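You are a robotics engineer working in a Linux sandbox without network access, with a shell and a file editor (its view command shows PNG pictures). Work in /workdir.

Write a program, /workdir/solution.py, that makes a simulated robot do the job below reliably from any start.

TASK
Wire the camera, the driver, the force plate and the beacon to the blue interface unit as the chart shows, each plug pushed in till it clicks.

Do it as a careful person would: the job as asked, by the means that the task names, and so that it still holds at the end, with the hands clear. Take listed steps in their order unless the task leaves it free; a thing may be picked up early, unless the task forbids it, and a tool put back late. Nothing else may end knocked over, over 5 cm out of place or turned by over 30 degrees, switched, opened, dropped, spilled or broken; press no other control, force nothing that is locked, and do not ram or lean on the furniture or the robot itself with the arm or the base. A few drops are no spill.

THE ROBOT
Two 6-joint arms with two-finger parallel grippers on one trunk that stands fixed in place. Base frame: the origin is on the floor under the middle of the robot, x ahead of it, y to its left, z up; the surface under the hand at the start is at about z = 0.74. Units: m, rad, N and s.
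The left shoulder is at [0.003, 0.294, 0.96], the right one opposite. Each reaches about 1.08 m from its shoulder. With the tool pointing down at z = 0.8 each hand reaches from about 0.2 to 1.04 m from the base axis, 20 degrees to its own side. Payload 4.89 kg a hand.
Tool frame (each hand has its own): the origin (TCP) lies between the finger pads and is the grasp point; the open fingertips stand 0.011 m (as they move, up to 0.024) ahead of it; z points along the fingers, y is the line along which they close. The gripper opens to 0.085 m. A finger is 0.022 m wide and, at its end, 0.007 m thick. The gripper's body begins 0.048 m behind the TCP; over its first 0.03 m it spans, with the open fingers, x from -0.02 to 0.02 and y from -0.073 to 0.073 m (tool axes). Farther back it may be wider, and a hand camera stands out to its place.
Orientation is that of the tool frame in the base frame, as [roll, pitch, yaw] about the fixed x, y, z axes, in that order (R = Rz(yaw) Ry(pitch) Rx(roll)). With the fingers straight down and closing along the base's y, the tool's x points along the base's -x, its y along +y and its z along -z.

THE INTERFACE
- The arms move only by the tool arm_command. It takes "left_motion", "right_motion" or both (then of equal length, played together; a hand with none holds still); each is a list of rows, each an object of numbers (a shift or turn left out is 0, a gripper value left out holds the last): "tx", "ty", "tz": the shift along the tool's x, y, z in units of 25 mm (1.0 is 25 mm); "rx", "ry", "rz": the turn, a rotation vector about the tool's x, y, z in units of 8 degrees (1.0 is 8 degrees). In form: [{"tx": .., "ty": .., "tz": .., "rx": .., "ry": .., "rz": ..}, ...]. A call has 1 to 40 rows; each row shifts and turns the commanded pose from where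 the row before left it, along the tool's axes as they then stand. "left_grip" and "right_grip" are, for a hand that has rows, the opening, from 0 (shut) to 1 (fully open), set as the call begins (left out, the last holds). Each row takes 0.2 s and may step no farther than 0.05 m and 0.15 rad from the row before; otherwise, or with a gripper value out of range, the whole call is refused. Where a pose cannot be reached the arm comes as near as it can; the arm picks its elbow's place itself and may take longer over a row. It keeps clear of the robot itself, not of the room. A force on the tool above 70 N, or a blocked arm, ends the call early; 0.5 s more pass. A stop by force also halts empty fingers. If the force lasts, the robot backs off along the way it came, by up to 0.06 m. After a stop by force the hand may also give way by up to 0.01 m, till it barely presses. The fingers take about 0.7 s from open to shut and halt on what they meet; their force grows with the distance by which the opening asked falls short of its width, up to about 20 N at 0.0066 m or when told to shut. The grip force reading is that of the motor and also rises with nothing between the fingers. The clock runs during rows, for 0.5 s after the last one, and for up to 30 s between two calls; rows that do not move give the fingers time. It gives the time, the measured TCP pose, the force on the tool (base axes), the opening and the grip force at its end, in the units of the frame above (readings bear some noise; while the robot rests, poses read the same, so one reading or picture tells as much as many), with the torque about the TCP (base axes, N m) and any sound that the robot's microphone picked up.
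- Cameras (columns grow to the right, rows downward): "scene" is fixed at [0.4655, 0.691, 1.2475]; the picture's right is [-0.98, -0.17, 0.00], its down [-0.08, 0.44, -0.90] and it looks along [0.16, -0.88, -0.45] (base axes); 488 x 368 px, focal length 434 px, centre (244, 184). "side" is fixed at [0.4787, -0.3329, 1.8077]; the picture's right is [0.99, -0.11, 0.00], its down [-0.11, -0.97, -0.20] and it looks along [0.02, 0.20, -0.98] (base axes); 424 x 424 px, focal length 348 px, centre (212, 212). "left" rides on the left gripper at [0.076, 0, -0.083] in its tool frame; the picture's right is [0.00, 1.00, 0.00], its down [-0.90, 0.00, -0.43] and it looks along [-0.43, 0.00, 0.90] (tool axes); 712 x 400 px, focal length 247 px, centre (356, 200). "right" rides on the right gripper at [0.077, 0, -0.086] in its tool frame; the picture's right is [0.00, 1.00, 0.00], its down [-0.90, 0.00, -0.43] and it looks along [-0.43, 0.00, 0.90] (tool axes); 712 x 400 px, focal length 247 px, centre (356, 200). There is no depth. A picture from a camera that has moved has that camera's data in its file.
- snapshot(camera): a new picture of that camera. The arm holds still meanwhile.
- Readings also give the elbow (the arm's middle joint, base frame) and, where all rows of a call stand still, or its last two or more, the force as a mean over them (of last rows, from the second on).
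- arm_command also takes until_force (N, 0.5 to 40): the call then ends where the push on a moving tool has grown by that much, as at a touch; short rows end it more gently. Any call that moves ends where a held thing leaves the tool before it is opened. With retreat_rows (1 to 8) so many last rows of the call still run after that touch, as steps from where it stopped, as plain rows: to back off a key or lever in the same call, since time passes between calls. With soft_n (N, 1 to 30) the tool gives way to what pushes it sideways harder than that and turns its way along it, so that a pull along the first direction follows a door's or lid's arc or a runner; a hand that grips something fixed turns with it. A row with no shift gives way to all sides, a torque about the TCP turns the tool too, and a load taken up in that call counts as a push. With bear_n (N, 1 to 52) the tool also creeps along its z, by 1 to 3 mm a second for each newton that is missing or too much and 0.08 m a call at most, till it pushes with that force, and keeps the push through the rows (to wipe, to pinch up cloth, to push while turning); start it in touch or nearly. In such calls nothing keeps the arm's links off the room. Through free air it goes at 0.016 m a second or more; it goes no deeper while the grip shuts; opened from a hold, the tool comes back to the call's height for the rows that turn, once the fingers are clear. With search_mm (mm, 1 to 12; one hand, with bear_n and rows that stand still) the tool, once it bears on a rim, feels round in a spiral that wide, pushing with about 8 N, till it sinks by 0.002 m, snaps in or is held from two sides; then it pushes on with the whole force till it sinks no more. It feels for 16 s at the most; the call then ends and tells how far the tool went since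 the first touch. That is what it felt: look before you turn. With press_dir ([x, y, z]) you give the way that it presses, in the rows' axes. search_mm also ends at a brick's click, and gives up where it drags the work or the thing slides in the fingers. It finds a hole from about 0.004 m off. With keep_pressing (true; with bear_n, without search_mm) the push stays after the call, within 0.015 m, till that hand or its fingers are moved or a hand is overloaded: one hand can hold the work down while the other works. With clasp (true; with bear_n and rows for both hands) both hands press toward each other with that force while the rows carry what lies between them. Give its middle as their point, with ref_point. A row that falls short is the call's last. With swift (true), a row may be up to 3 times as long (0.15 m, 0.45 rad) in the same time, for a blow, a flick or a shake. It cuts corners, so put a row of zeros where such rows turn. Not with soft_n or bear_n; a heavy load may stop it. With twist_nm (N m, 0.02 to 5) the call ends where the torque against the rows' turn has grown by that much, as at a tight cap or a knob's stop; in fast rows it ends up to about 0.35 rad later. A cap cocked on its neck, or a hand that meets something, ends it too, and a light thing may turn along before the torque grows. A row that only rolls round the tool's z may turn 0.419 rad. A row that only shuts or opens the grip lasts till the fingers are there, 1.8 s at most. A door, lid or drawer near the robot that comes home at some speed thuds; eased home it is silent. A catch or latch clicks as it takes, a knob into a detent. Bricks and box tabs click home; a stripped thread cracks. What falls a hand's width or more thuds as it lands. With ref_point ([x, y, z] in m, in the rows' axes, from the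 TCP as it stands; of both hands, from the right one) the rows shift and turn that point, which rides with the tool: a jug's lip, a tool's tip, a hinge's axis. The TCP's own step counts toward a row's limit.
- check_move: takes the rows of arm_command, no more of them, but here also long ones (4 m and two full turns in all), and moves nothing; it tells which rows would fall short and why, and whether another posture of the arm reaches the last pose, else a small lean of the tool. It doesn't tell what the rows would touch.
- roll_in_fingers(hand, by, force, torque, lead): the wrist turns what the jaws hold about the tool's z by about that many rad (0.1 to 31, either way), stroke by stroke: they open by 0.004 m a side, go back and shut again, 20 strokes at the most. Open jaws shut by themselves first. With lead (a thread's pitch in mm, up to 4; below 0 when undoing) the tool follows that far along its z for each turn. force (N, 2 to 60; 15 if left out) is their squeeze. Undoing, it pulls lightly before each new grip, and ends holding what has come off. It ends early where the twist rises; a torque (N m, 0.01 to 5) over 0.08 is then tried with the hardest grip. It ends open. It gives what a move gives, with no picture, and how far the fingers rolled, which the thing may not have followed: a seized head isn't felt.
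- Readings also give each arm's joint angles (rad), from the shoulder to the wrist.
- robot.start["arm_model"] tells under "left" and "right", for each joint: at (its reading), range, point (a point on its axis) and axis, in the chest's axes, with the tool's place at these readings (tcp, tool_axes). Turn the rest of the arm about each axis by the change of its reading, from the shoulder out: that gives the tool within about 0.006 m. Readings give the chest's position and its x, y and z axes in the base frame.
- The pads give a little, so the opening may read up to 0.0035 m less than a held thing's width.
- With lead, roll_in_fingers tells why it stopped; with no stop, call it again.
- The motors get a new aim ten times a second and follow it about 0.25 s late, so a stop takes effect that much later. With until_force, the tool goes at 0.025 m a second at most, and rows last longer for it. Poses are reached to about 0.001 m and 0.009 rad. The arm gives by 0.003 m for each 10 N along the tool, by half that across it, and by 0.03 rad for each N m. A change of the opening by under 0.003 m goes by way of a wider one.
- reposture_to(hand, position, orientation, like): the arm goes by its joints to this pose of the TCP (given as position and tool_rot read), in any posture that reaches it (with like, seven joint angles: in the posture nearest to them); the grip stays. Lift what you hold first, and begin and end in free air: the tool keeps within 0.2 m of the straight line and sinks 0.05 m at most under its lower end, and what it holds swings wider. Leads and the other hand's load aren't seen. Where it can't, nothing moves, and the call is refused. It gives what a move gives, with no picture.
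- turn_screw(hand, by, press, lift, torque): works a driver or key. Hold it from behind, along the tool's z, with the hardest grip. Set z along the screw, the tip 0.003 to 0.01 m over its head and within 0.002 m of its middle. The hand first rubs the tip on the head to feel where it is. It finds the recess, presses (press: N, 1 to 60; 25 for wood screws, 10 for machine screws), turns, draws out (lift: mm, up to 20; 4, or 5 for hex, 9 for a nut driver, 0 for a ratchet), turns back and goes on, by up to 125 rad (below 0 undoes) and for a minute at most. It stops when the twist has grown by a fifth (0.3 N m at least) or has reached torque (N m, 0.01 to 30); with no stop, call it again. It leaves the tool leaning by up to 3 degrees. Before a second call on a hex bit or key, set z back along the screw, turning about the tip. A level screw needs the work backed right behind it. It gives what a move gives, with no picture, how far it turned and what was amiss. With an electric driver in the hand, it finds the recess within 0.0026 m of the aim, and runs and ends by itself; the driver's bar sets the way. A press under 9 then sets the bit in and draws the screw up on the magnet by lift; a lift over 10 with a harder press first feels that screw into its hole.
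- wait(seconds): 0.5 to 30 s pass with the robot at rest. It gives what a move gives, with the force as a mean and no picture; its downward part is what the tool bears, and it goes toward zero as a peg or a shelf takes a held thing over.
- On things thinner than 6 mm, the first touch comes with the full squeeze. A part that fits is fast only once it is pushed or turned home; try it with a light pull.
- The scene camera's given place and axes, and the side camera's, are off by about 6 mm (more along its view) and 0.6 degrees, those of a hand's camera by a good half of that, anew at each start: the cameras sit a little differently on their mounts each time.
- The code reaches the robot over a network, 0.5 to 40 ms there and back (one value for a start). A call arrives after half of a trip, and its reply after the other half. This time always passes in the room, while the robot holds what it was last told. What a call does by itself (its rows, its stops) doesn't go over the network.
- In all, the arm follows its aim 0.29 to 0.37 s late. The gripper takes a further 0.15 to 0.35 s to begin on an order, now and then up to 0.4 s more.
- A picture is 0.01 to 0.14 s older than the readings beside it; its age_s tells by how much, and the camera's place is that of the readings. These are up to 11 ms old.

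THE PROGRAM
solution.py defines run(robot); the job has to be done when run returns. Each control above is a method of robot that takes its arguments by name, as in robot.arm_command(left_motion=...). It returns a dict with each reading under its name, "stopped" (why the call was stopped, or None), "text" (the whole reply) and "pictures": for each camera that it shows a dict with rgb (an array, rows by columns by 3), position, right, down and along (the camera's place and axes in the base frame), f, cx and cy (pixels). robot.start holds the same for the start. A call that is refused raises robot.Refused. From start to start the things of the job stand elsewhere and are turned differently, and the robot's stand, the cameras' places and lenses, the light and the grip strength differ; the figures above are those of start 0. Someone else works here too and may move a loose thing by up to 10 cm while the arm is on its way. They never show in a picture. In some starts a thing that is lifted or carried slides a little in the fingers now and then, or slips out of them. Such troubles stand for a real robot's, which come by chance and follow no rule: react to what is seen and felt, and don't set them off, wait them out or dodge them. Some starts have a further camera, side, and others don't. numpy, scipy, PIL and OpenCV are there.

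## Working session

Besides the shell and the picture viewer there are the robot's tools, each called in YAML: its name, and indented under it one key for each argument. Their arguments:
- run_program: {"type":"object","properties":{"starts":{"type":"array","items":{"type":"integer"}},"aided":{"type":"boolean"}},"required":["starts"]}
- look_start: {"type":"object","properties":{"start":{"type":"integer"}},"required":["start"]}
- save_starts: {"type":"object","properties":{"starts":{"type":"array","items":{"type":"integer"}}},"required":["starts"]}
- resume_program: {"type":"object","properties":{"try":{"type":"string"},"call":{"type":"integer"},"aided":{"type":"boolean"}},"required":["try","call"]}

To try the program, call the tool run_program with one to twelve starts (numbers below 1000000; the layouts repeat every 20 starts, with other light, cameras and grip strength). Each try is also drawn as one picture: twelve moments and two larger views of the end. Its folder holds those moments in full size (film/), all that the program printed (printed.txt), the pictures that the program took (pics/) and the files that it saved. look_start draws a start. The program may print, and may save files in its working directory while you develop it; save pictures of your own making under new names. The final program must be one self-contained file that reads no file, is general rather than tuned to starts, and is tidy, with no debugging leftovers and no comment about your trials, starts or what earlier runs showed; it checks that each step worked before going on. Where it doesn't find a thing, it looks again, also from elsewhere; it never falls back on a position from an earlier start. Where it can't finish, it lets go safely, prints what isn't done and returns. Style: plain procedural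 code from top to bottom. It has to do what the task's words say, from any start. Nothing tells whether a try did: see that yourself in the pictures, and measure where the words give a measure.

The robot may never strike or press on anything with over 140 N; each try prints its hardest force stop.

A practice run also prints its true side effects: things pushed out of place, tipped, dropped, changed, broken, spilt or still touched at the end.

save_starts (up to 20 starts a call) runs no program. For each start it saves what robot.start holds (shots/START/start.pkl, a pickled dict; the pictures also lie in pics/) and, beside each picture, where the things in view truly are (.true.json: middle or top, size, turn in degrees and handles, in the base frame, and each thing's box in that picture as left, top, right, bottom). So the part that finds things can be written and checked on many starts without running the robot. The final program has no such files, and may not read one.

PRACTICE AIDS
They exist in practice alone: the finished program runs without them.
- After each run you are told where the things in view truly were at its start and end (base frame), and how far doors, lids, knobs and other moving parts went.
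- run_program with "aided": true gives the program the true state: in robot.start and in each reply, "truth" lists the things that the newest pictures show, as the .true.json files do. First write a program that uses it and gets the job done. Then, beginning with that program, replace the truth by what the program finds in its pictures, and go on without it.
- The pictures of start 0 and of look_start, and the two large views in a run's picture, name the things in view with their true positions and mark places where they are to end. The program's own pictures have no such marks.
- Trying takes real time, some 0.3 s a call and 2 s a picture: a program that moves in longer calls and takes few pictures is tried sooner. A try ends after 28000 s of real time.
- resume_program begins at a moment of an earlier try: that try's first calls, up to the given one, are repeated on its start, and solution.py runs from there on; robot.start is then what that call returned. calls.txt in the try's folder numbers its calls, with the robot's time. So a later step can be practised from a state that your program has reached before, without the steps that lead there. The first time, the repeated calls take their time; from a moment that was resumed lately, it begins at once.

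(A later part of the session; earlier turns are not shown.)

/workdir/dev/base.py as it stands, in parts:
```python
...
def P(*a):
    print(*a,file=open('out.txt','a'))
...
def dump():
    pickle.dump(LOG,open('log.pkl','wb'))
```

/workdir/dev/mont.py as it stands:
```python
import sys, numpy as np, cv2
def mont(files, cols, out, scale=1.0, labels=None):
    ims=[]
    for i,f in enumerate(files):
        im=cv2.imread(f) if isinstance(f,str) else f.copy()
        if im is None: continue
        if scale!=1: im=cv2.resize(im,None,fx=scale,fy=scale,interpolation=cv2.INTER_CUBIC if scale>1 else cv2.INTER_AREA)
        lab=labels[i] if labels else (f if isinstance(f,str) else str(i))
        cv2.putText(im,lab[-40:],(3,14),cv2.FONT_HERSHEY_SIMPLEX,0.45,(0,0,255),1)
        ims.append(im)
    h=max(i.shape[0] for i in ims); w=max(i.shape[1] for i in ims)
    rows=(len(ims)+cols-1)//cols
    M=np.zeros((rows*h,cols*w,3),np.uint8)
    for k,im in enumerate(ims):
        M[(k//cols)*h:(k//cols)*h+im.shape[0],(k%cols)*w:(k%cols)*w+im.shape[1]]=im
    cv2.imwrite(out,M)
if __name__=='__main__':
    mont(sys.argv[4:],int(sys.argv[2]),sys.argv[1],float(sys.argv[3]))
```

```bash
cd /workdir; cat runs/003_start0/out.txt | sed 's/ F \[.*\] w/ w/' | cut -c1-130
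```

```text
go l [0.7  0.   0.85] err [-1.5  4.1 -2.2] [-0.09 -0.01  0.07]  w 0.0853 0.2 t 2.3 
go l [0.7  0.   0.85] err [-1.4  3.1 -2.7] [-0.09 -0.13  0.07]  w 0.0853 0.1 t 3.1 
go l [0.7  0.   0.85] err [-1.4  3.2 -2.6] [-0.09 -0.13  0.07]  w 0.0853 0.1 t 3.9 
go l [0.7  0.   0.85] err [-1.4  3.2 -2.6] [-0.09 -0.13  0.07]  w 0.0853 0.1 t 4.8 
go l [7.0e-01 5.0e-04 8.5e-01] err [-0.3  2.8 -1.4] [-0.09 -0.13  0.07]  w 0.0853 0.1 t 5.6 
go l [0.7   0.001 0.85 ] err [-0.4  2.2 -1.2] [-0.09 -0.13  0.07]  w 0.0853 0.0 t 6.4 
go l [0.7    0.0015 0.85  ] err [ 0.9  1.  -1.1] [-0.09 -0.13  0.07]  w 0.0853 0.0 t 7.3 
go l [0.7   0.002 0.85 ] err [-0.4  1.5  0. ] [-0.09 -0.13  0.07]  w 0.0853 0.1 t 8.1 
go l [0.7    0.0025 0.85  ] err [-0.3  0.  -0.2] [-0.09 -0.13  0.07]  w 0.0853 0.1 t 8.9 
go l [0.7   0.002 0.85 ] err [-0.3  0.5 -0.2] [-0.09 -0.13  0.07]  w 0.0853 0.1 t 9.8 
go l [0.7    0.0015 0.85  ] err [ 0.   0.1 -0.2] [-0.09 -0.13  0.07]  w 0.0853 0.0 t 10.6 
go l [0.7   0.001 0.85 ] err [ 0.   0.7 -0.1] [-0.09 -0.13  0.07]  w 0.0853 0.0 t 11.4 
go l [7.0e-01 5.0e-04 8.5e-01] err [ 0.   1.2 -0.1] [-0.09 -0.13  0.07]  w 0.0853 0.1 t 12.3 
go l [0.7  0.   0.85] err [-0.7  0.5  0.2] [-0.09 -0.13  0.07]  w 0.0853 0.0 t 13.1 
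go l [0.7    0.     0.8505] err [-0.7  0.5 -0.3] [-0.09 -0.13  0.07]  w 0.0853 0.0 t 13.9 
go l [0.7   0.    0.851] err [-0.7  0.5 -0.9] [-0.09 -0.13  0.07]  w 0.0853 0.0 t 14.8 
go l [0.7    0.     0.8515] err [-0.8  0.5 -0.4] [-0.09 -0.13  0.07]  w 0.0853 0.1 t 15.6 
go l [0.7   0.    0.852] err [0.2 0.7 0.2] [-0.09 -0.13  0.07]  w 0.0853 0.0 t 16.4 
go l [0.7    0.     0.8515] err [ 0.1  0.7 -0.5] [-0.09 -0.13  0.07]  w 0.0853 0.1 t 17.2 
go l [0.7   0.    0.851] err [-0.8  0.4  0.2] [-0.09 -0.13  0.07]  w 0.0853 0.0 t 18.1 
go l [0.7    0.     0.8505] err [-0.6  0.7 -0.3] [-0.09 -0.13  0.07]  w 0.0853 0.0 t 18.9 
go l [0.7  0.   0.85] err [-0.4 -0.4  0. ] [-0.09 -0.13  0.07]  w 0.0853 0.1 t 19.8 
go l [0.705 0.    0.85 ] err [ 0.6 -0.1 -0.4] [-0.09 -0.01  0.07]  w 0.0853 0.0 t 20.6 
go l [0.71 0.   0.85] err [-0.3  0.3  0.6] [-0.09 -0.13  0.07]  w 0.0853 0.0 t 21.4 
go l [0.715 0.    0.85 ] err [ 0.1  0.5 -0.2] [-0.09 -0.13  0.07]  w 0.0853 0.0 t 22.2 
go l [0.715 0.05  0.85 ] err [-1.   2.2  0. ] [-0.31 -0.24  0.01]  w 0.0853 0.1 t 23.3 
go l [0.715 0.05  0.85 ] err [-1.   2.4 -0.2] [-0.09 -0.07  0.07]  w 0.0853 0.0 t 24.1 
go l [0.715 0.05  0.85 ] err [-1.   2.4 -0.2] [-0.09 -0.07  0.07]  w 0.0853 0.0 t 24.9 
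go l [0.715 0.    0.85 ] err [-2.5  1.6 -0.1] [ 0.03 -0.07  0.21]  w 0.0853 0.1 t 26.0 
go l [0.715 0.    0.85 ] err [-2.5  1.7 -0.1] [-0.09 -0.07  0.07]  w 0.0853 0.0 t 26.8 
go l [0.715 0.    0.85 ] err [-2.5  1.7 -0.1] [-0.09 -0.07  0.07]  w 0.0853 0.1 t 27.6 
go r [ 0.6 -0.6  1. ] err [-2.1 -1.6  1.2] [ 0.09 -0.01 -0.07]  w 0.085 0.0 t 29.3 
go l [0.76 0.2  0.79] err [ 0.6 -0.7 -0.7] [-0.09 -0.07  0.07]  w 0.0853 0.1 t 31.9 
go l [0.76 0.2  0.8 ] err [ 0.5 -0.7  1. ] [0.2  0.01 0.03]  w 0.0853 0.1 t 34.4 
go l [0.76 0.1  0.79] err [ 8.8 74.1  7.4] [ 1.04 -6.81 -7.38] stopped in row 5 (left hand): the force on the tool passed its limi
go l [0.76 0.1  0.8 ] err [ 5.8 72.7  7.4] [ 0.65 -6.73 -8.29]  w 0.0853 0.1 t 38.4 {'stops so far': '1, the hardest at 116 N'}
go l [0.76 0.   0.81] err [-6. 75.  6.] [ 0.66 -7.06 -7.81]  w 0.0853 0.0 t 41.4 {'stops so far': '1, the hardest at 116 N'}
go l [ 0.76 -0.1   0.79] err [-17.5  77.9   5.1] [ 0.7  -6.56 -8.  ]  w 0.0853 0.0 t 44.1 {'stops so far': '1, the hardest at 116 
go l [ 0.76 -0.1   0.81] err [-21.2  77.    3.4] [ 0.65 -6.98 -8.06]  w 0.0853 0.0 t 46.7 {'stops so far': '1, the hardest at 116 
go l [ 0.76 -0.1   0.81] err [-22.   75.6   3.6] [ 0.58 -7.   -8.19]  w 0.0853 0.1 t 49.8 {'stops so far': '1, the hardest at 116 
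go l [ 0.75 -0.1   0.84] err [-24.4  78.3   2.1] [ 0.6  -6.66 -7.86]  w 0.0853 0.0 t 52.4 {'stops so far': '1, the hardest at 116 
go l [ 0.75 -0.1   0.84] err [-25.5  78.3   3. ] [ 0.95 -6.86 -8.18]  w 0.0853 0.2 t 55.5 {'stops so far': '1, the hardest at 116 
go l [ 0.78 -0.15  0.85] err [-32.8  73.8   6.3] [ 0.46 -6.78 -8.19]  w 0.0853 0.0 t 57.9 {'stops so far': '1, the hardest at 116 
go l [0.6 0.3 1. ] err [ 13.5  96.4 -10.2] [ 0.61 -6.96 -8.02]  w 0.0853 0.0 t 61.1 {'stops so far': '1, the hardest at 116 N'}
go r [ 0.72 -0.5   0.85] err [ 0.3 -2.2  1.4] [-0.03 -0.02 -0.34]  w 0.085 0.1 t 63.8 {'stops so far': '1, the hardest at 116 N'}
go r [ 0.76 -0.5   0.79] err [-1.7 -2.2  1.4] [-0.36 -0.24 -0.19]  w 0.085 0.1 t 65.8 {'stops so far': '1, the hardest at 116 N'}
go r [ 0.76 -0.5   0.8 ] err [-9.4 -6.1 -4.6] [ 0.45  1.42 -2.64]  w 0.0858 0.2 t 68.3 {'stops so far': '1, the hardest at 116 N'}
go r [ 0.77 -0.5   0.82] err [-0.6 -2.4  2.9] [-0.15  0.19 -0.24]  w 0.0856 0.1 t 70.7 {'stops so far': '1, the hardest at 116 N'}
go r [ 0.77 -0.4   0.82] err [-0.1 -2.9  2.6] [-0.15  0.19 -0.24]  w 0.0856 0.1 t 72.8 {'stops so far': '1, the hardest at 116 N'}
go r [ 0.76 -0.4   0.79] err [ 0.  -1.9  0.3] [-0.09 -0.01 -0.11]  w 0.0856 0.0 t 75.2 {'stops so far': '1, the hardest at 116 N'}
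go r [ 0.76 -0.4   0.8 ] err [-8.4  2.8 -5.2] [-0.26  1.34  1.95]  w 0.0856 0.5 t 77.7 {'stops so far': '1, the hardest at 116 N'}
go r [ 0.76 -0.3   0.81] err [-1.8 -2.8  0.5] [-0.14  0.13 -0.04]  w 0.0856 0.1 t 80.7 {'stops so far': '1, the hardest at 116 N'}
go r [ 0.76 -0.2   0.79] err [  6.2 -79.7  17. ] [ -0.11 -12.73   8.45] stopped in row 5 (right hand): the force on the tool passe
go r [ 0.76 -0.2   0.81] err [  1.6 -79.4  17.1] [  0.32 -12.64   9.22]  w 0.0856 0.1 t 84.9 {'stops so far': '2, the hardest at 1
go r [ 0.76 -0.2   0.81] err [  0.5 -78.9  17.7] [  0.3  -12.67   9.11]  w 0.0856 0.2 t 87.9 {'stops so far': '2, the hardest at 1
go r [ 0.75 -0.2   0.84] err [ -4.1 -81.7  14.3] [  0.25 -12.85   9.27]  w 0.0856 0.1 t 90.5 {'stops so far': '2, the hardest at 1
go r [ 0.75 -0.2   0.84] err [ -5.4 -81.2  15.2] [  0.36 -12.62   9.3 ]  w 0.0856 0.0 t 93.6 {'stops so far': '2, the hardest at 1
go r [ 0.78 -0.15  0.85] err [-16.7 -76.7  21.3] [  0.23 -12.66   9.32]  w 0.0856 0.0 t 96.0 {'stops so far': '2, the hardest at 1
go r [ 0.65 -0.4   0.85] err [ 29.1 -94.3  -5.8] [  0.43 -12.74   9.21]  w 0.0856 0.1 t 98.3 {'stops so far': '2, the hardest at 1
go r [ 0.66 -0.37  0.8 ] err [ 33.8 -90.7  -2.2] [  0.49 -12.62   9.2 ]  w 0.0856 0.1 t 101.9 {'stops so far': '2, the hardest at 
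go r [ 0.69 -0.29  0.8 ] err [ 20.2 -87.8   2.9] [  0.22 -12.92   9.06]  w 0.0856 0.1 t 104.0 {'stops so far': '2, the hardest at 
go r [ 0.66 -0.07  0.8 ] err [-16.3 -95.1  -8.8] [  0.36 -12.47   9.18]  w 0.0856 0.0 t 106.6 {'stops so far': '2, the hardest at 
go r [ 0.6 -0.5  1. ] err [  13.6 -104.5  -19.6] [  0.31 -12.64   9.26]  w 0.0856 0.1 t 109.7 {'stops so far': '2, the hardest at 
go l [0.65 0.2  0.85] err [16.9 91.  -5.7] [ 0.63 -6.74 -7.95]  w 0.0853 0.1 t 113.1 {'stops so far': '2, the hardest at 116 N'}
go l [0.68 0.16 0.8 ] err [17.6 85.7 -3.1] [ 0.8  -7.04 -7.85]  w 0.0853 0.1 t 115.3 {'stops so far': '2, the hardest at 116 N'}
go l [ 0.66 -0.06  0.8 ] err [-12.2  91.2 -10.6] [ 0.8  -7.04 -7.85]  w 0.0853 0.1 t 118.0 {'stops so far': '2, the hardest at 116
go l [0.6 0.1 1. ] err [-12.9  97.8 -15.9] [ 0.79 -7.07 -8.08]  w 0.0853 0.1 t 121.8 {'stops so far': '2, the hardest at 116 N'}
```

```bash
cd /workdir; cat > dev/geo.py <<'E'
import pickle,numpy as np,cv2,json,glob
from scipy.spatial.transform import Rotation as Rot
np.set_printoptions(suppress=True,linewidth=160)
def camR(p):
    R=np.stack([p['right'],p['down'],p['along']],1).astype(float)
    u,_,v=np.linalg.svd(R); return u@v
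def proj(p,X):
    q=(np.asarray(X)-p['position'])@camR(p)
    return np.stack([p['cx']+p['f']*q[...,0]/q[...,2]-.5,p['cy']+p['f']*q[...,1]/q[...,2]-.5],-1),q[...,2]
def rect(p,x,y0,y1,z0,z1,s):
    Y,Z=np.meshgrid(np.arange(y0,y1,-s),np.arange(z0,z1,-s))
    uv,d=proj(p,np.stack([np.full_like(Y,x),Y,Z],-1))
    uv[d<0.01]=-10
    return cv2.remap(p['rgb'],uv.astype(np.float32),None,cv2.INTER_CUBIC)
def load(f):
    p={k:(np.array(v) if isinstance(v,list) else v) for k,v in json.load(open(f[:-4]+'.json')).items()}
    p['rgb']=cv2.imread(f)[...,::-1].copy(); return p
E
python3 - <<'E'
import sys; sys.path.insert(0,'dev')
from geo import *
from mont import mont
A=pickle.load(open('runs/002_start0/log.pkl','rb')); B=pickle.load(open('runs/003_start0/log.pkl','rb'))
ims=[];lab=[]
for n,L,idx in [('A',A,[1,2,3,4]),('B',B,[5,10,11,14,15,18,24])]:
  for i in idx:
    p=L[i][2]['pictures'][L[i][1]]
    ims.append(rect(p,0.795,0.27,-0.6,0.83,0.73,0.00055)[...,::-1].copy()); lab.append(f'{n}{i}')
mont(ims[1:2]+ims[3:4]+ims[5:],1,'v/a.png',1,lab[1:2]+lab[3:4]+lab[5:])
E
```

```text
(no output)
```

View /workdir/v/a.png

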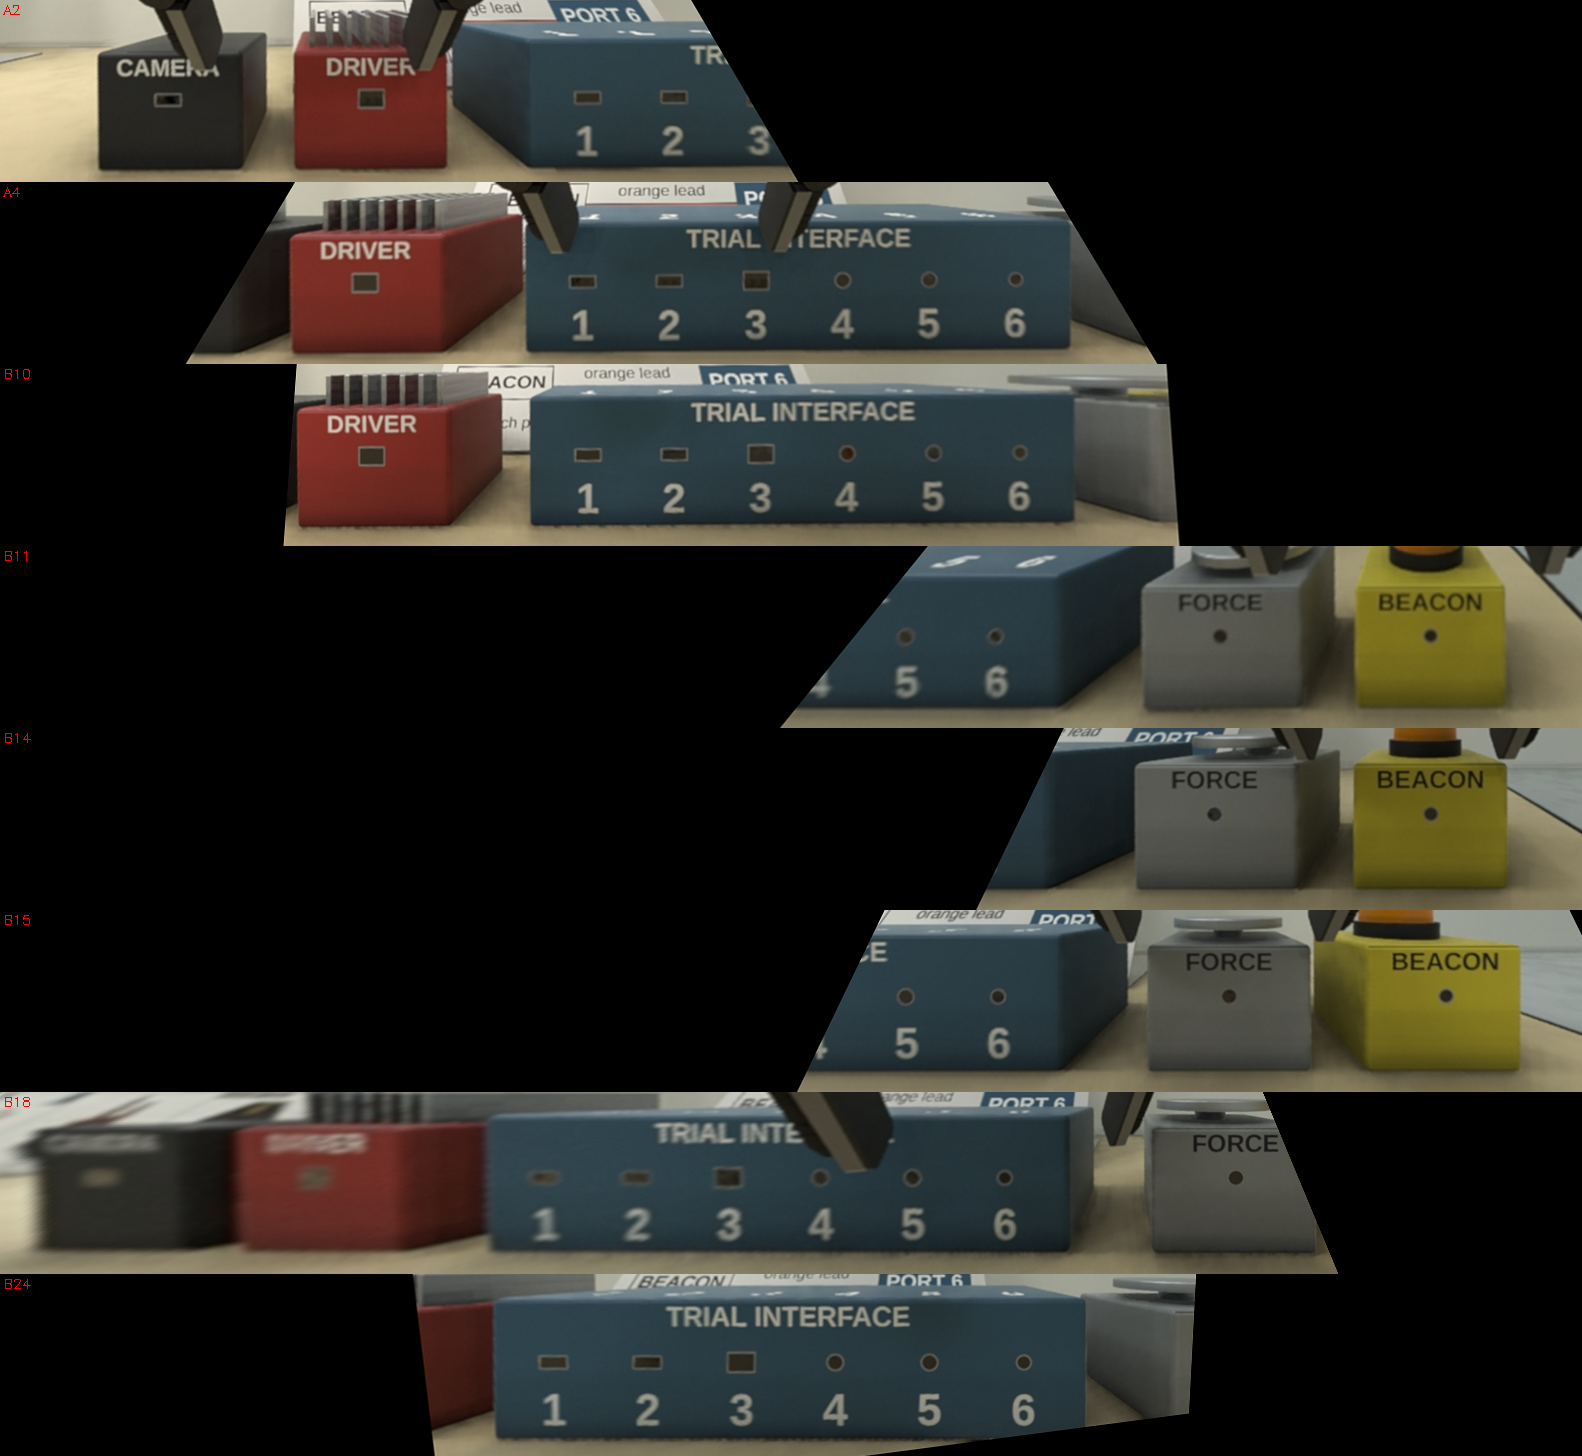

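```bash
cd /workdir; cat > dev/ba0.py <<'E'
import sys; sys.path.insert(0,'dev')
from geo import *
from mont import mont
from scipy.optimize import least_squares
A=pickle.load(open('runs/002_start0/log.pkl','rb')); B=pickle.load(open('runs/003_start0/log.pkl','rb'))
V=[(l[1],l[2]['pictures'][l[1]]) for l in A[1:8]+B[:25]]
SH=[('r',13.2,5.7),('r',12.9,9.2),('r',13.2,5.7),('r',13.2,5.7),('r',12.9,9.2),('c',7.5,7.5),('c',7.5,7.5),('c',6.7,6.7),('c',7.5,7.5),('c',6.7,6.7)]
X=np.array([[0.795,y,0.778] for y in [0.177,0.066,-0.052,-0.1,-0.148,-0.196,-0.244,-0.292,-0.405,-0.517]])
X[2:8,1]=np.linspace(-0.052,-0.29,6)
def cor(p,c):
    q=dict(p); R=camR(p); q['position']=p['position']+R@c[:3]; R=R@Rot.from_rotvec(c[3:6]).as_matrix()
    q['right'],q['down'],q['along']=R.T; q['f']=p['f']*(1+c[6]); return q
s=0.25
def tmpl(sh):
    g=np.arange(-40,41)*s; Y,Z=np.meshgrid(g,g[8:-8])
    d=np.maximum(abs(Y)-sh[1]/2,abs(Z)-sh[2]/2) if sh[0]=='r' else np.hypot(Y,Z)-sh[1]/2
    a=np.clip(.5-d/s,0,1); b=np.clip(.5-(d-0.6)/s,0,1)-a
    T=[cv2.GaussianBlur(t,(0,0),0.55/s) for t in (a,b)]
    Q,_=np.linalg.qr(np.stack([np.ones(a.size)]+[t.ravel() for t in T],1))
    return [Q[:,i].reshape(a.shape).astype(np.float32) for i in (1,2)]
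def det(p,x,sh,r):
    n=int(r/s); g=np.arange(-40-n,41+n)*s/1000; Y,Z=np.meshgrid(g,g[8:-8])
    uv,d=proj(p,x+np.stack([0*Y,Y,Z],-1))
    c,dc=proj(p,x)
    if dc<0.03 or not(20<c[0]<690 and 15<c[1]<385): return None
    im=cv2.remap(p['rgb'].astype(np.float32),uv.astype(np.float32),None,cv2.INTER_CUBIC,borderMode=cv2.BORDER_REPLICATE)
    T=tmpl(sh); ex=0;tot=0;one=np.ones_like(T[0])
    for k in range(3):
        ch=np.ascontiguousarray(im[...,k]-im[...,k].mean())
        ex=ex+sum(cv2.matchTemplate(ch,t,cv2.TM_CCORR)**2 for t in T)
        tot=tot+cv2.matchTemplate(ch*ch,one,cv2.TM_CCORR)-cv2.matchTemplate(ch,one,cv2.TM_CCORR)**2/one.size
    sc=ex/(tot+one.size*3); i,j=np.unravel_index(sc.argmax(),sc.shape)
    if not(0<i<sc.shape[0]-1 and 0<j<sc.shape[1]-1) or sc[i,j]<0.55: return None
    f=lambda a,b,c:0.5*(a-c)/(a-2*b+c)
    di=f(*sc[i-1:i+2,j]);dj=f(*sc[i,j-1:j+2])
    return proj(p,x+np.array([0,j+dj-n,i+di-n])*s/1000)[0],sc[i,j]
C={'left':np.zeros(7),'right':np.array([0,0,0.008,0,0,0,0])}
for r in [14,5,3,3]:
    obs=[]
    for vi,(h,p) in enumerate(V):
        for k in range(10):
            o=det(cor(p,C[h]),X[k],SH[k],r)
            if o: obs.append((vi,k,o[0],o[1]))
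    def res(z,wf):
        CC={'left':z[:7],'right':z[7:14]}; XX=z[14:].reshape(-1,3); P=[cor(p,CC[h]) for h,p in V]
        return np.concatenate([proj(P[vi],XX[k])[0]-uv for vi,k,uv,_ in obs]+[z[:14]*5,z[[6,13]]*wf])
    o=least_squares(res,np.r_[C['left'],C['right'],X.ravel()],loss='cauchy',f_scale=0.5 if r<10 else 3,x_scale=0.001,args=(1e5,))
    C={'left':o.x[:7],'right':o.x[7:14]};X=o.x[14:].reshape(-1,3)
    e=o.fun[:2*len(obs)].reshape(-1,2)
    print(len(obs),np.median(np.hypot(*e.T)),e.std(0))
print((o.x[:14].reshape(2,7)*1000).round(2)); print((X*1000).round(2)); print(np.diff(X[:,1]).round(4))
vi=np.array([q[0] for q in obs])
for v in np.unique(vi): print(v,V[v][0][0],(vi==v).sum(),e[vi==v].mean(0).round(2),e[vi==v].std(0).round(2),np.mean([q[3] for q in obs if q[0]==v]).round(2),end=' | ')
pickle.dump((C,X),open('dev/cal0.pkl','wb'))
o=least_squares(res,o.x,loss='cauchy',f_scale=0.5,x_scale=0.001,args=(0,)); print(); print((o.x[:14].reshape(2,7)*1000).round(2),np.median(np.hypot(*o.fun[:2*len(obs)].reshape(-1,2).T)))
E
python3 dev/ba0.py
```

```text
152 0.28369288939249976 [0.33048315 0.23480162]
163 0.27836838942472647 [0.33830724 0.27375396]
163 0.27366858932873084 [0.33873337 0.27333535]
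163 0.27446406362376546 [0.33881996 0.27307052]
[[ -1.46  -0.66 -10.93   4.07   0.18   5.02  -0.  ]
 [  0.39  -6.03   0.34   4.64   1.8    0.99  -0.  ]]
[[ 782.09  174.88  779.92]
 [ 782.21   64.9   779.91]
 [ 782.2   -52.66  779.94]
 [ 782.18  -99.6   779.97]
 [ 782.33 -146.67  779.9 ]
 [ 782.21 -193.7   779.95]
 [ 782.19 -240.75  780.  ]
 [ 782.11 -287.8   780.07]
 [ 782.18 -405.11  780.23]
 [ 782.61 -515.23  780.11]]
[-0.11   -0.1176 -0.0469 -0.0471 -0.047  -0.047  -0.047  -0.1173 -0.1101]
0 l 2 [-0.14 -0.21] [0.07 0.06] 0.95 | 1 l 4 [-0.04  0.06] [0.05 0.01] 0.93 | 2 l 6 [-0.36  0.01] [0.17 0.11] 0.94 | 3 l 7 [-0.39  0.12] [0.15 0.07] 0.93 | 4 l 2 [-0.04 -1.75] [0.05 0.01] 0.77 | 5 l 3 [-0.02  0.06] [0.24 0.05] 0.79 | 6 l 3 [0.18 0.19] [0.25 0.14] 0.75 | 7 l 2 [-0.35  0.35] [0.1  0.07] 0.95 | 8 l 7 [ 0.16 -0.18] [0.06 0.06] 0.77 | 9 l 2 [0.29 0.03] [0.09 0.01] 0.96 | 10 l 2 [-0.34 -0.28] [0.12 0.09] 0.94 | 11 l 9 [ 0.13 -0.09] [0.11 0.1 ] 0.78 | 12 l 5 [-0.04  0.18] [0.1  0.04] 0.91 | 13 l 6 [ 0.33 -0.02] [0.21 0.14] 0.8 | 14 l 5 [-0.58 -0.11] [0.29 0.14] 0.92 | 15 l 7 [0.22 0.16] [0.12 0.12] 0.92 | 16 l 9 [0.05 0.08] [0.13 0.12] 0.85 | 17 l 7 [ 0.26 -0.22] [0.18 0.06] 0.92 | 18 r 4 [-0.06  0.02] [0.16 0.1 ] 0.9 | 19 r 2 [-0.16 -0.26] [0.11 0.08] 0.97 | 20 r 6 [-0.04 -0.06] [0.19 0.1 ] 0.75 | 21 r 2 [-0.13 -0.01] [0.17 0.06] 0.97 | 22 r 4 [-0.14  0.06] [0.1  0.08] 0.95 | 23 r 4 [ 0.07 -0.11] [0.37 0.04] 0.94 | 24 r 2 [-0.11 -0.5 ] [0.18 0.21] 0.92 | 25 r 9 [ 0.35 -0.02] [0.39 0.11] 0.85 | 26 r 6 [-0.18  0.01] [0.14 0.07] 0.93 | 27 r 8 [0.13 0.36] [0.17 0.14] 0.8 | 28 r 6 [-0.33 -0.06] [0.3  0.11] 0.94 | 29 r 9 [-0.07 -0.14] [0.14 0.1 ] 0.86 | 30 r 7 [0.4  0.26] [0.5 0.2] 0.95 | 31 r 6 [0.37 0.07] [0.41 0.05] 0.95 | 
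[[ -1.51  -0.66 -10.91   4.17   0.38   5.02  -0.56]
 [  0.45  -6.04   0.64   4.7    1.16   0.97  -2.46]] 0.278888908754761
```

```bash
cd /workdir; cat >> dev/geo.py <<'E'
def cor(p,c):
    q=dict(p); R=camR(p); q['position']=p['position']+R@c[:3]; R=R@Rot.from_rotvec(c[3:6]).as_matrix()
    q['right'],q['down'],q['along']=R.T; return q
E
python3 - <<'E'
import sys; sys.path.insert(0,'dev')
from geo import *
from mont import mont
A=pickle.load(open('runs/002_start0/log.pkl','rb')); B=pickle.load(open('runs/003_start0/log.pkl','rb'))
C,X=pickle.load(open('dev/cal0.pkl','rb'))
V=[cor(l[2]['pictures'][l[1]],C[l[1]]) for l in A+B if l[1] in C]
T=[t for t in json.load(open('shots/0/pics/000_left.true.json'))['things'] if 'plug' in t['name']]
ims=[];lab=[]
for t in T:
    c=np.array(t['centre']); a=np.radians(t['yaw']+90); u=np.array([np.cos(a),np.sin(a),0]); v=np.array([-u[1],u[0],0])
    c[2]=0.74+t['size'][1]/2
    best=[]
    for i,p in enumerate(V):
        uv,d=proj(p,np.array([c-u*.04,c+u*.04]))
        if d.min()>0 and uv.min()>0 and uv[:,0].max()<712 and uv[:,1].max()<260:
            w=p['position']-c; best.append((np.linalg.norm(w)+2*abs(w@u)+0.3*abs(w@v),i,(np.array([w@u,w@v,w[2]])*1000).round()))
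    _,i,w=min(best)
    U,W=np.meshgrid(np.arange(-45,45,.125),np.arange(18,-18,-.125))
    uv,_=proj(V[i],c+(U[...,None]*u+W[...,None]*v)/1000)
    im=cv2.remap(V[i]['rgb'],uv.astype(np.float32),None,cv2.INTER_CUBIC)[...,::-1].copy()
    for k in range(-45,45):
        cv2.line(im,((k+45)*8,288),((k+45)*8,288-(40 if k%10==0 else 20 if k%5==0 else 8)),(255,0,0),1)
        if k%10==0: cv2.putText(im,str(k),((k+45)*8+2,255),0,0.4,(255,0,0))
    ims.append(im); lab.append(str(w))
mont(ims,2,'v/a.png',1,lab)
E
```

```text
(no output)
```

View /workdir/v/a.png

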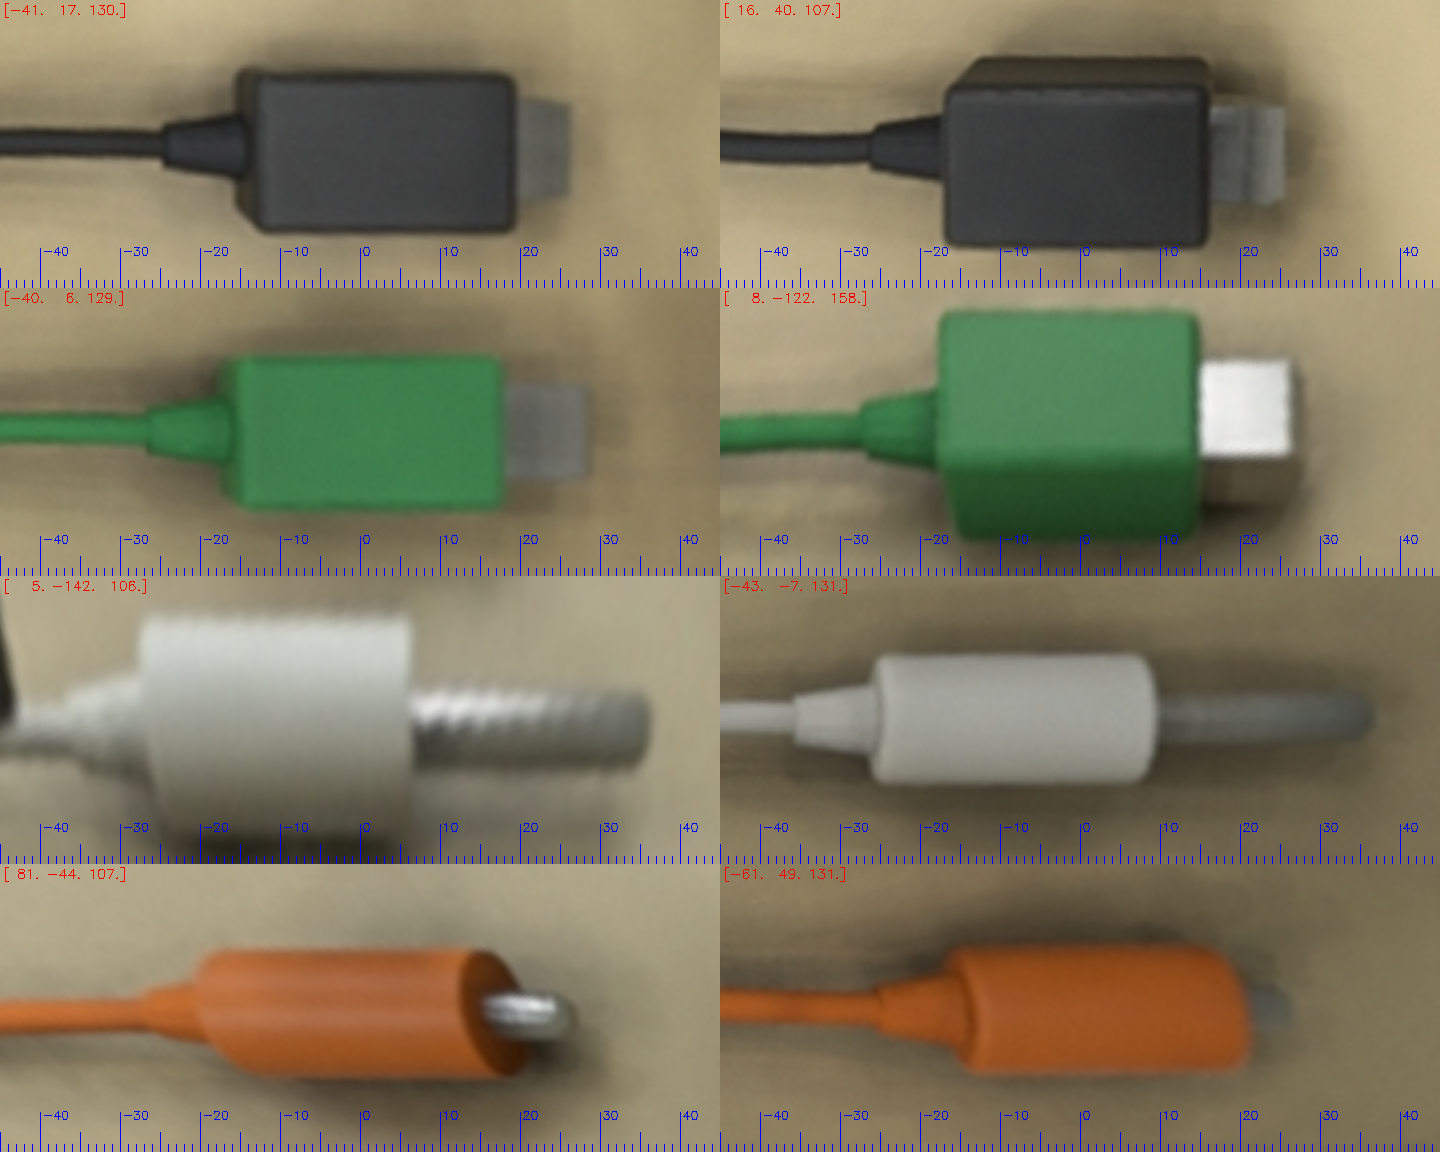

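```bash
cd /workdir; cat > dev/base.py <<'E'
import numpy as np, pickle, time
from scipy.spatial.transform import Rotation as Rot
np.set_printoptions(suppress=True,linewidth=200)
DOWN=np.diag([-1.,1.,-1.])
def att(yaw,tilt,roll=0):
    return Rot.from_euler('z',yaw,degrees=True).as_matrix()@Rot.from_euler('x',roll,degrees=True).as_matrix()@Rot.from_euler('y',-tilt,degrees=True).as_matrix()@DOWN
def pose(r,h):
    return np.array(r[h+'_position']),Rot.from_euler('xyz',r[h+'_tool_rot']).as_matrix()
def rows(p0,R0,p1,R1,step=0.04,turn=0.12,ease=True):
    w=Rot.from_matrix(R0.T@R1).as_rotvec()
    L=max(np.linalg.norm(p1-p0)/step,np.linalg.norm(w)/turn)
    if ease:
        n=int(np.ceil(L*1.6+2*np.sqrt(L)+1)); s=np.linspace(0,1,n+1); s=s**3*(10-15*s+6*s*s)
    else:
        n=max(1,int(np.ceil(L))); s=np.linspace(0,1,n+1)
    out=[]
    for a,b in zip(s,s[1:]):
        R=R0@Rot.from_rotvec(w*a).as_matrix()
        t=R.T@(p1-p0)*(b-a)/0.025; q=np.degrees(w*(b-a))/8
        out.append(dict(zip(['tx','ty','tz','rx','ry','rz'],map(float,[*t,*q]))))
    return out
S={}
LOG=[]
def go(robot,h,p,R,grip=None,step=0.04,still=0,ease=True,tag='',**kw):
    p=np.array(p,float)
    p0,R0=S.get(h) or pose(S['r'],h)
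    S[h]=(p,R)
    a={h+'_motion':rows(p0,R0,p,R,step,ease=ease)+[{}]*still}
    if grip is not None: a[h+'_grip']=grip
    r=S['r']=robot.arm_command(**a,**kw)
    p1,R1=pose(r,h)
    ex={k:v for k,v in r.items() if k not in robot.start and 'allow' not in k and 'mean' not in k and 'so far' not in k}
    if r['stopped'] or 'bear_n' in kw or any('reach' in k for k in ex): S[h]=(p1,R1)
    P(tag,h[0],(p*1000).round(1),'e',((p1-p)*1000).round(1),np.degrees(Rot.from_matrix(R1@R.T).as_rotvec()).round(1),r['stopped'] or '','F',np.round(r.get(h+'_mean force',r[h+'_wrist_force']),1),'w',r[h+'_gripper_width'],r[h+'_gripper_force'],'t',r['clock'],ex or '')
    return r
def P(*a):
    print(*a,file=open('out.txt','a'))
def snap(robot,c,tag=''):
    r=robot.snapshot(camera=c)
    LOG.append((tag,c,r,{k:v for k,v in S['r'].items() if k!='pictures'}))
    return r
def dump():
    pickle.dump(LOG,open('log.pkl','wb'))
E
cat dev/base.py > solution.py; cat >> solution.py <<'E'
G={'black':(0.020,0.015,0.009,0.0005),'green':(0.019,0.016,0.013,-0.0015),'white':(0.016,0.016,0.030,-0.010),'orange':(0.015,0.015,0.010,0)}
def run(robot):
    S['r']=robot.start
    P(robot.check_move(left_motion=[{'tx':0.1}]))
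    T=robot.start['truth']
    for name,near,h,ys in [('green',-0.123,'left',-0.1467),('black',0.099,'left',-0.0997),('white',-0.219,'right',-0.1937),('orange',-0.295,'right',-0.2877)]:
        o='right' if h=='left' else 'left'; sg=1 if o=='left' else -1
        t=min([t for t in T if t['name']==name+' lead plug'],key=lambda t:abs(t['centre'][1]-near))
        w,hh,tip,off=G[name]; yaw=t['yaw']+90; u=np.array([np.cos(np.radians(yaw)),np.sin(np.radians(yaw)),0])
        c=np.array(t['centre'])+u*off; c[2]=0.74+hh/2
        tilt=12
        R=att(yaw,tilt)
        ft=c-u*0.002; ft[2]=0.74+0.0015+0.011*np.sin(np.radians(tilt))
        p=ft-R[:,2]*0.0238
        inh=R.T@(c-p)
        go(robot,o,[0.66,ys+sg*0.35,0.92],att(-sg*70,20),grip=1)
        go(robot,h,p+[0,0,0.06],R,grip=0.45,tag=name+' hover')
        go(robot,h,p,R,tag='down'); snap(robot,h)
        go(robot,h,p,R,grip=0,still=5,tag='shut'); snap(robot,h)
        go(robot,h,p+[0,0,0.035],R,still=2,tag='lift'); snap(robot,h)
        R=att(0,tilt); home=np.array([0.7822-0.016,ys,0.780])-R@inh
        P('home',home)
        q=home-[tip+0.004,0,0]
        go(robot,h,q-[0.01,0,0],R,tag='carry')
        go(robot,o,[0.735,ys+sg*0.15,0.81],att(-sg*80,40),grip=0.8)
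        go(robot,h,q,R,step=0.004,still=2,tag='pre'); snap(robot,h); snap(robot,o)
        for d in np.r_[np.arange(-tip+0.001,-0.004,0.004),np.arange(-0.003,0.0045,0.001)]:
            r=go(robot,h,home+[d,0,0],R,step=0.002,ease=False,still=2,tag='push %.0f'%(d*1000))
            if r[h+'_mean force'][0]<-18: break
        snap(robot,h); snap(robot,o)
        p,R=S[h]
        go(robot,h,p,R,grip=0.4,still=4,tag='open')
        go(robot,h,p+[-0.01,0,0.06],R,tag='up'); snap(robot,o); T=snap(robot,h)['truth']
        P([(t['centre'],t['yaw'],t['tilt']) for t in T if t['name']==name+' lead plug'])
        go(robot,o,[0.66,ys+sg*0.35,0.92],att(-sg*70,20),grip=1)
        go(robot,h,[0.66,ys,0.95],att(0,0)); T=snap(robot,h)['truth']
    dump()
E
```

```text
(no output)
```

run_program:
  starts: [0]
  aided: true

```text
start 0: the program ran to its end; ended at 206 s after 133 calls; force stops 0; side effects: none; picture: runs/004_start0/film.png
truly, at the start (base frame, m): black lead middle [0.562, 0.2, 0.743]; black lead plug middle [0.696, 0.215, 0.747], turned -111.0 degrees; black lead plug middle [0.651, 0.099, 0.747], turned -111.0 degrees; green lead middle [0.54, -0.031, 0.743]; green lead plug middle [0.673, -0.003, 0.748], turned -105.0 degrees; green lead plug middle [0.641, -0.123, 0.748], turned -105.0 degrees; white lead middle [0.561, -0.296, 0.744]; white lead plug middle [0.696, -0.343, 0.748], turned -84.0 degrees; white lead plug middle [0.685, -0.219, 0.748], turned -84.0 degrees; orange lead middle [0.558, -0.316, 0.743]; orange lead plug middle [0.655, -0.415, 0.747], turned -110.0 degrees; orange lead plug middle [0.688, -0.295, 0.747], turned -106.0 degrees
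truly, at the end (base frame, m): black lead middle [0.641, 0.018, 0.752]; black lead plug middle [0.699, 0.2, 0.747], turned -37.0 degrees; black lead plug middle [0.765, -0.1, 0.78], turned -90.0 degrees; green lead middle [0.609, -0.1, 0.752]; green lead plug middle [0.676, -0.002, 0.748], turned -84.0 degrees; green lead plug middle [0.767, -0.147, 0.78], turned -90.0 degrees; white lead middle [0.62, -0.236, 0.751]; white lead plug middle [0.705, -0.351, 0.748], turned -110.0 degrees; white lead plug middle [0.776, -0.193, 0.78], turned -90.0 degrees; orange lead middle [0.602, -0.314, 0.75]; orange lead plug middle [0.655, -0.415, 0.748], turned -110.0 degrees; orange lead plug middle [0.766, -0.287, 0.779], turned -90.0 degrees; wiring chart middle [1.006, -0.089, 0.873], turned -88.0 degrees; thumb nut middle [0.771, 0.43, 0.751], turned -90.0 degrees
```

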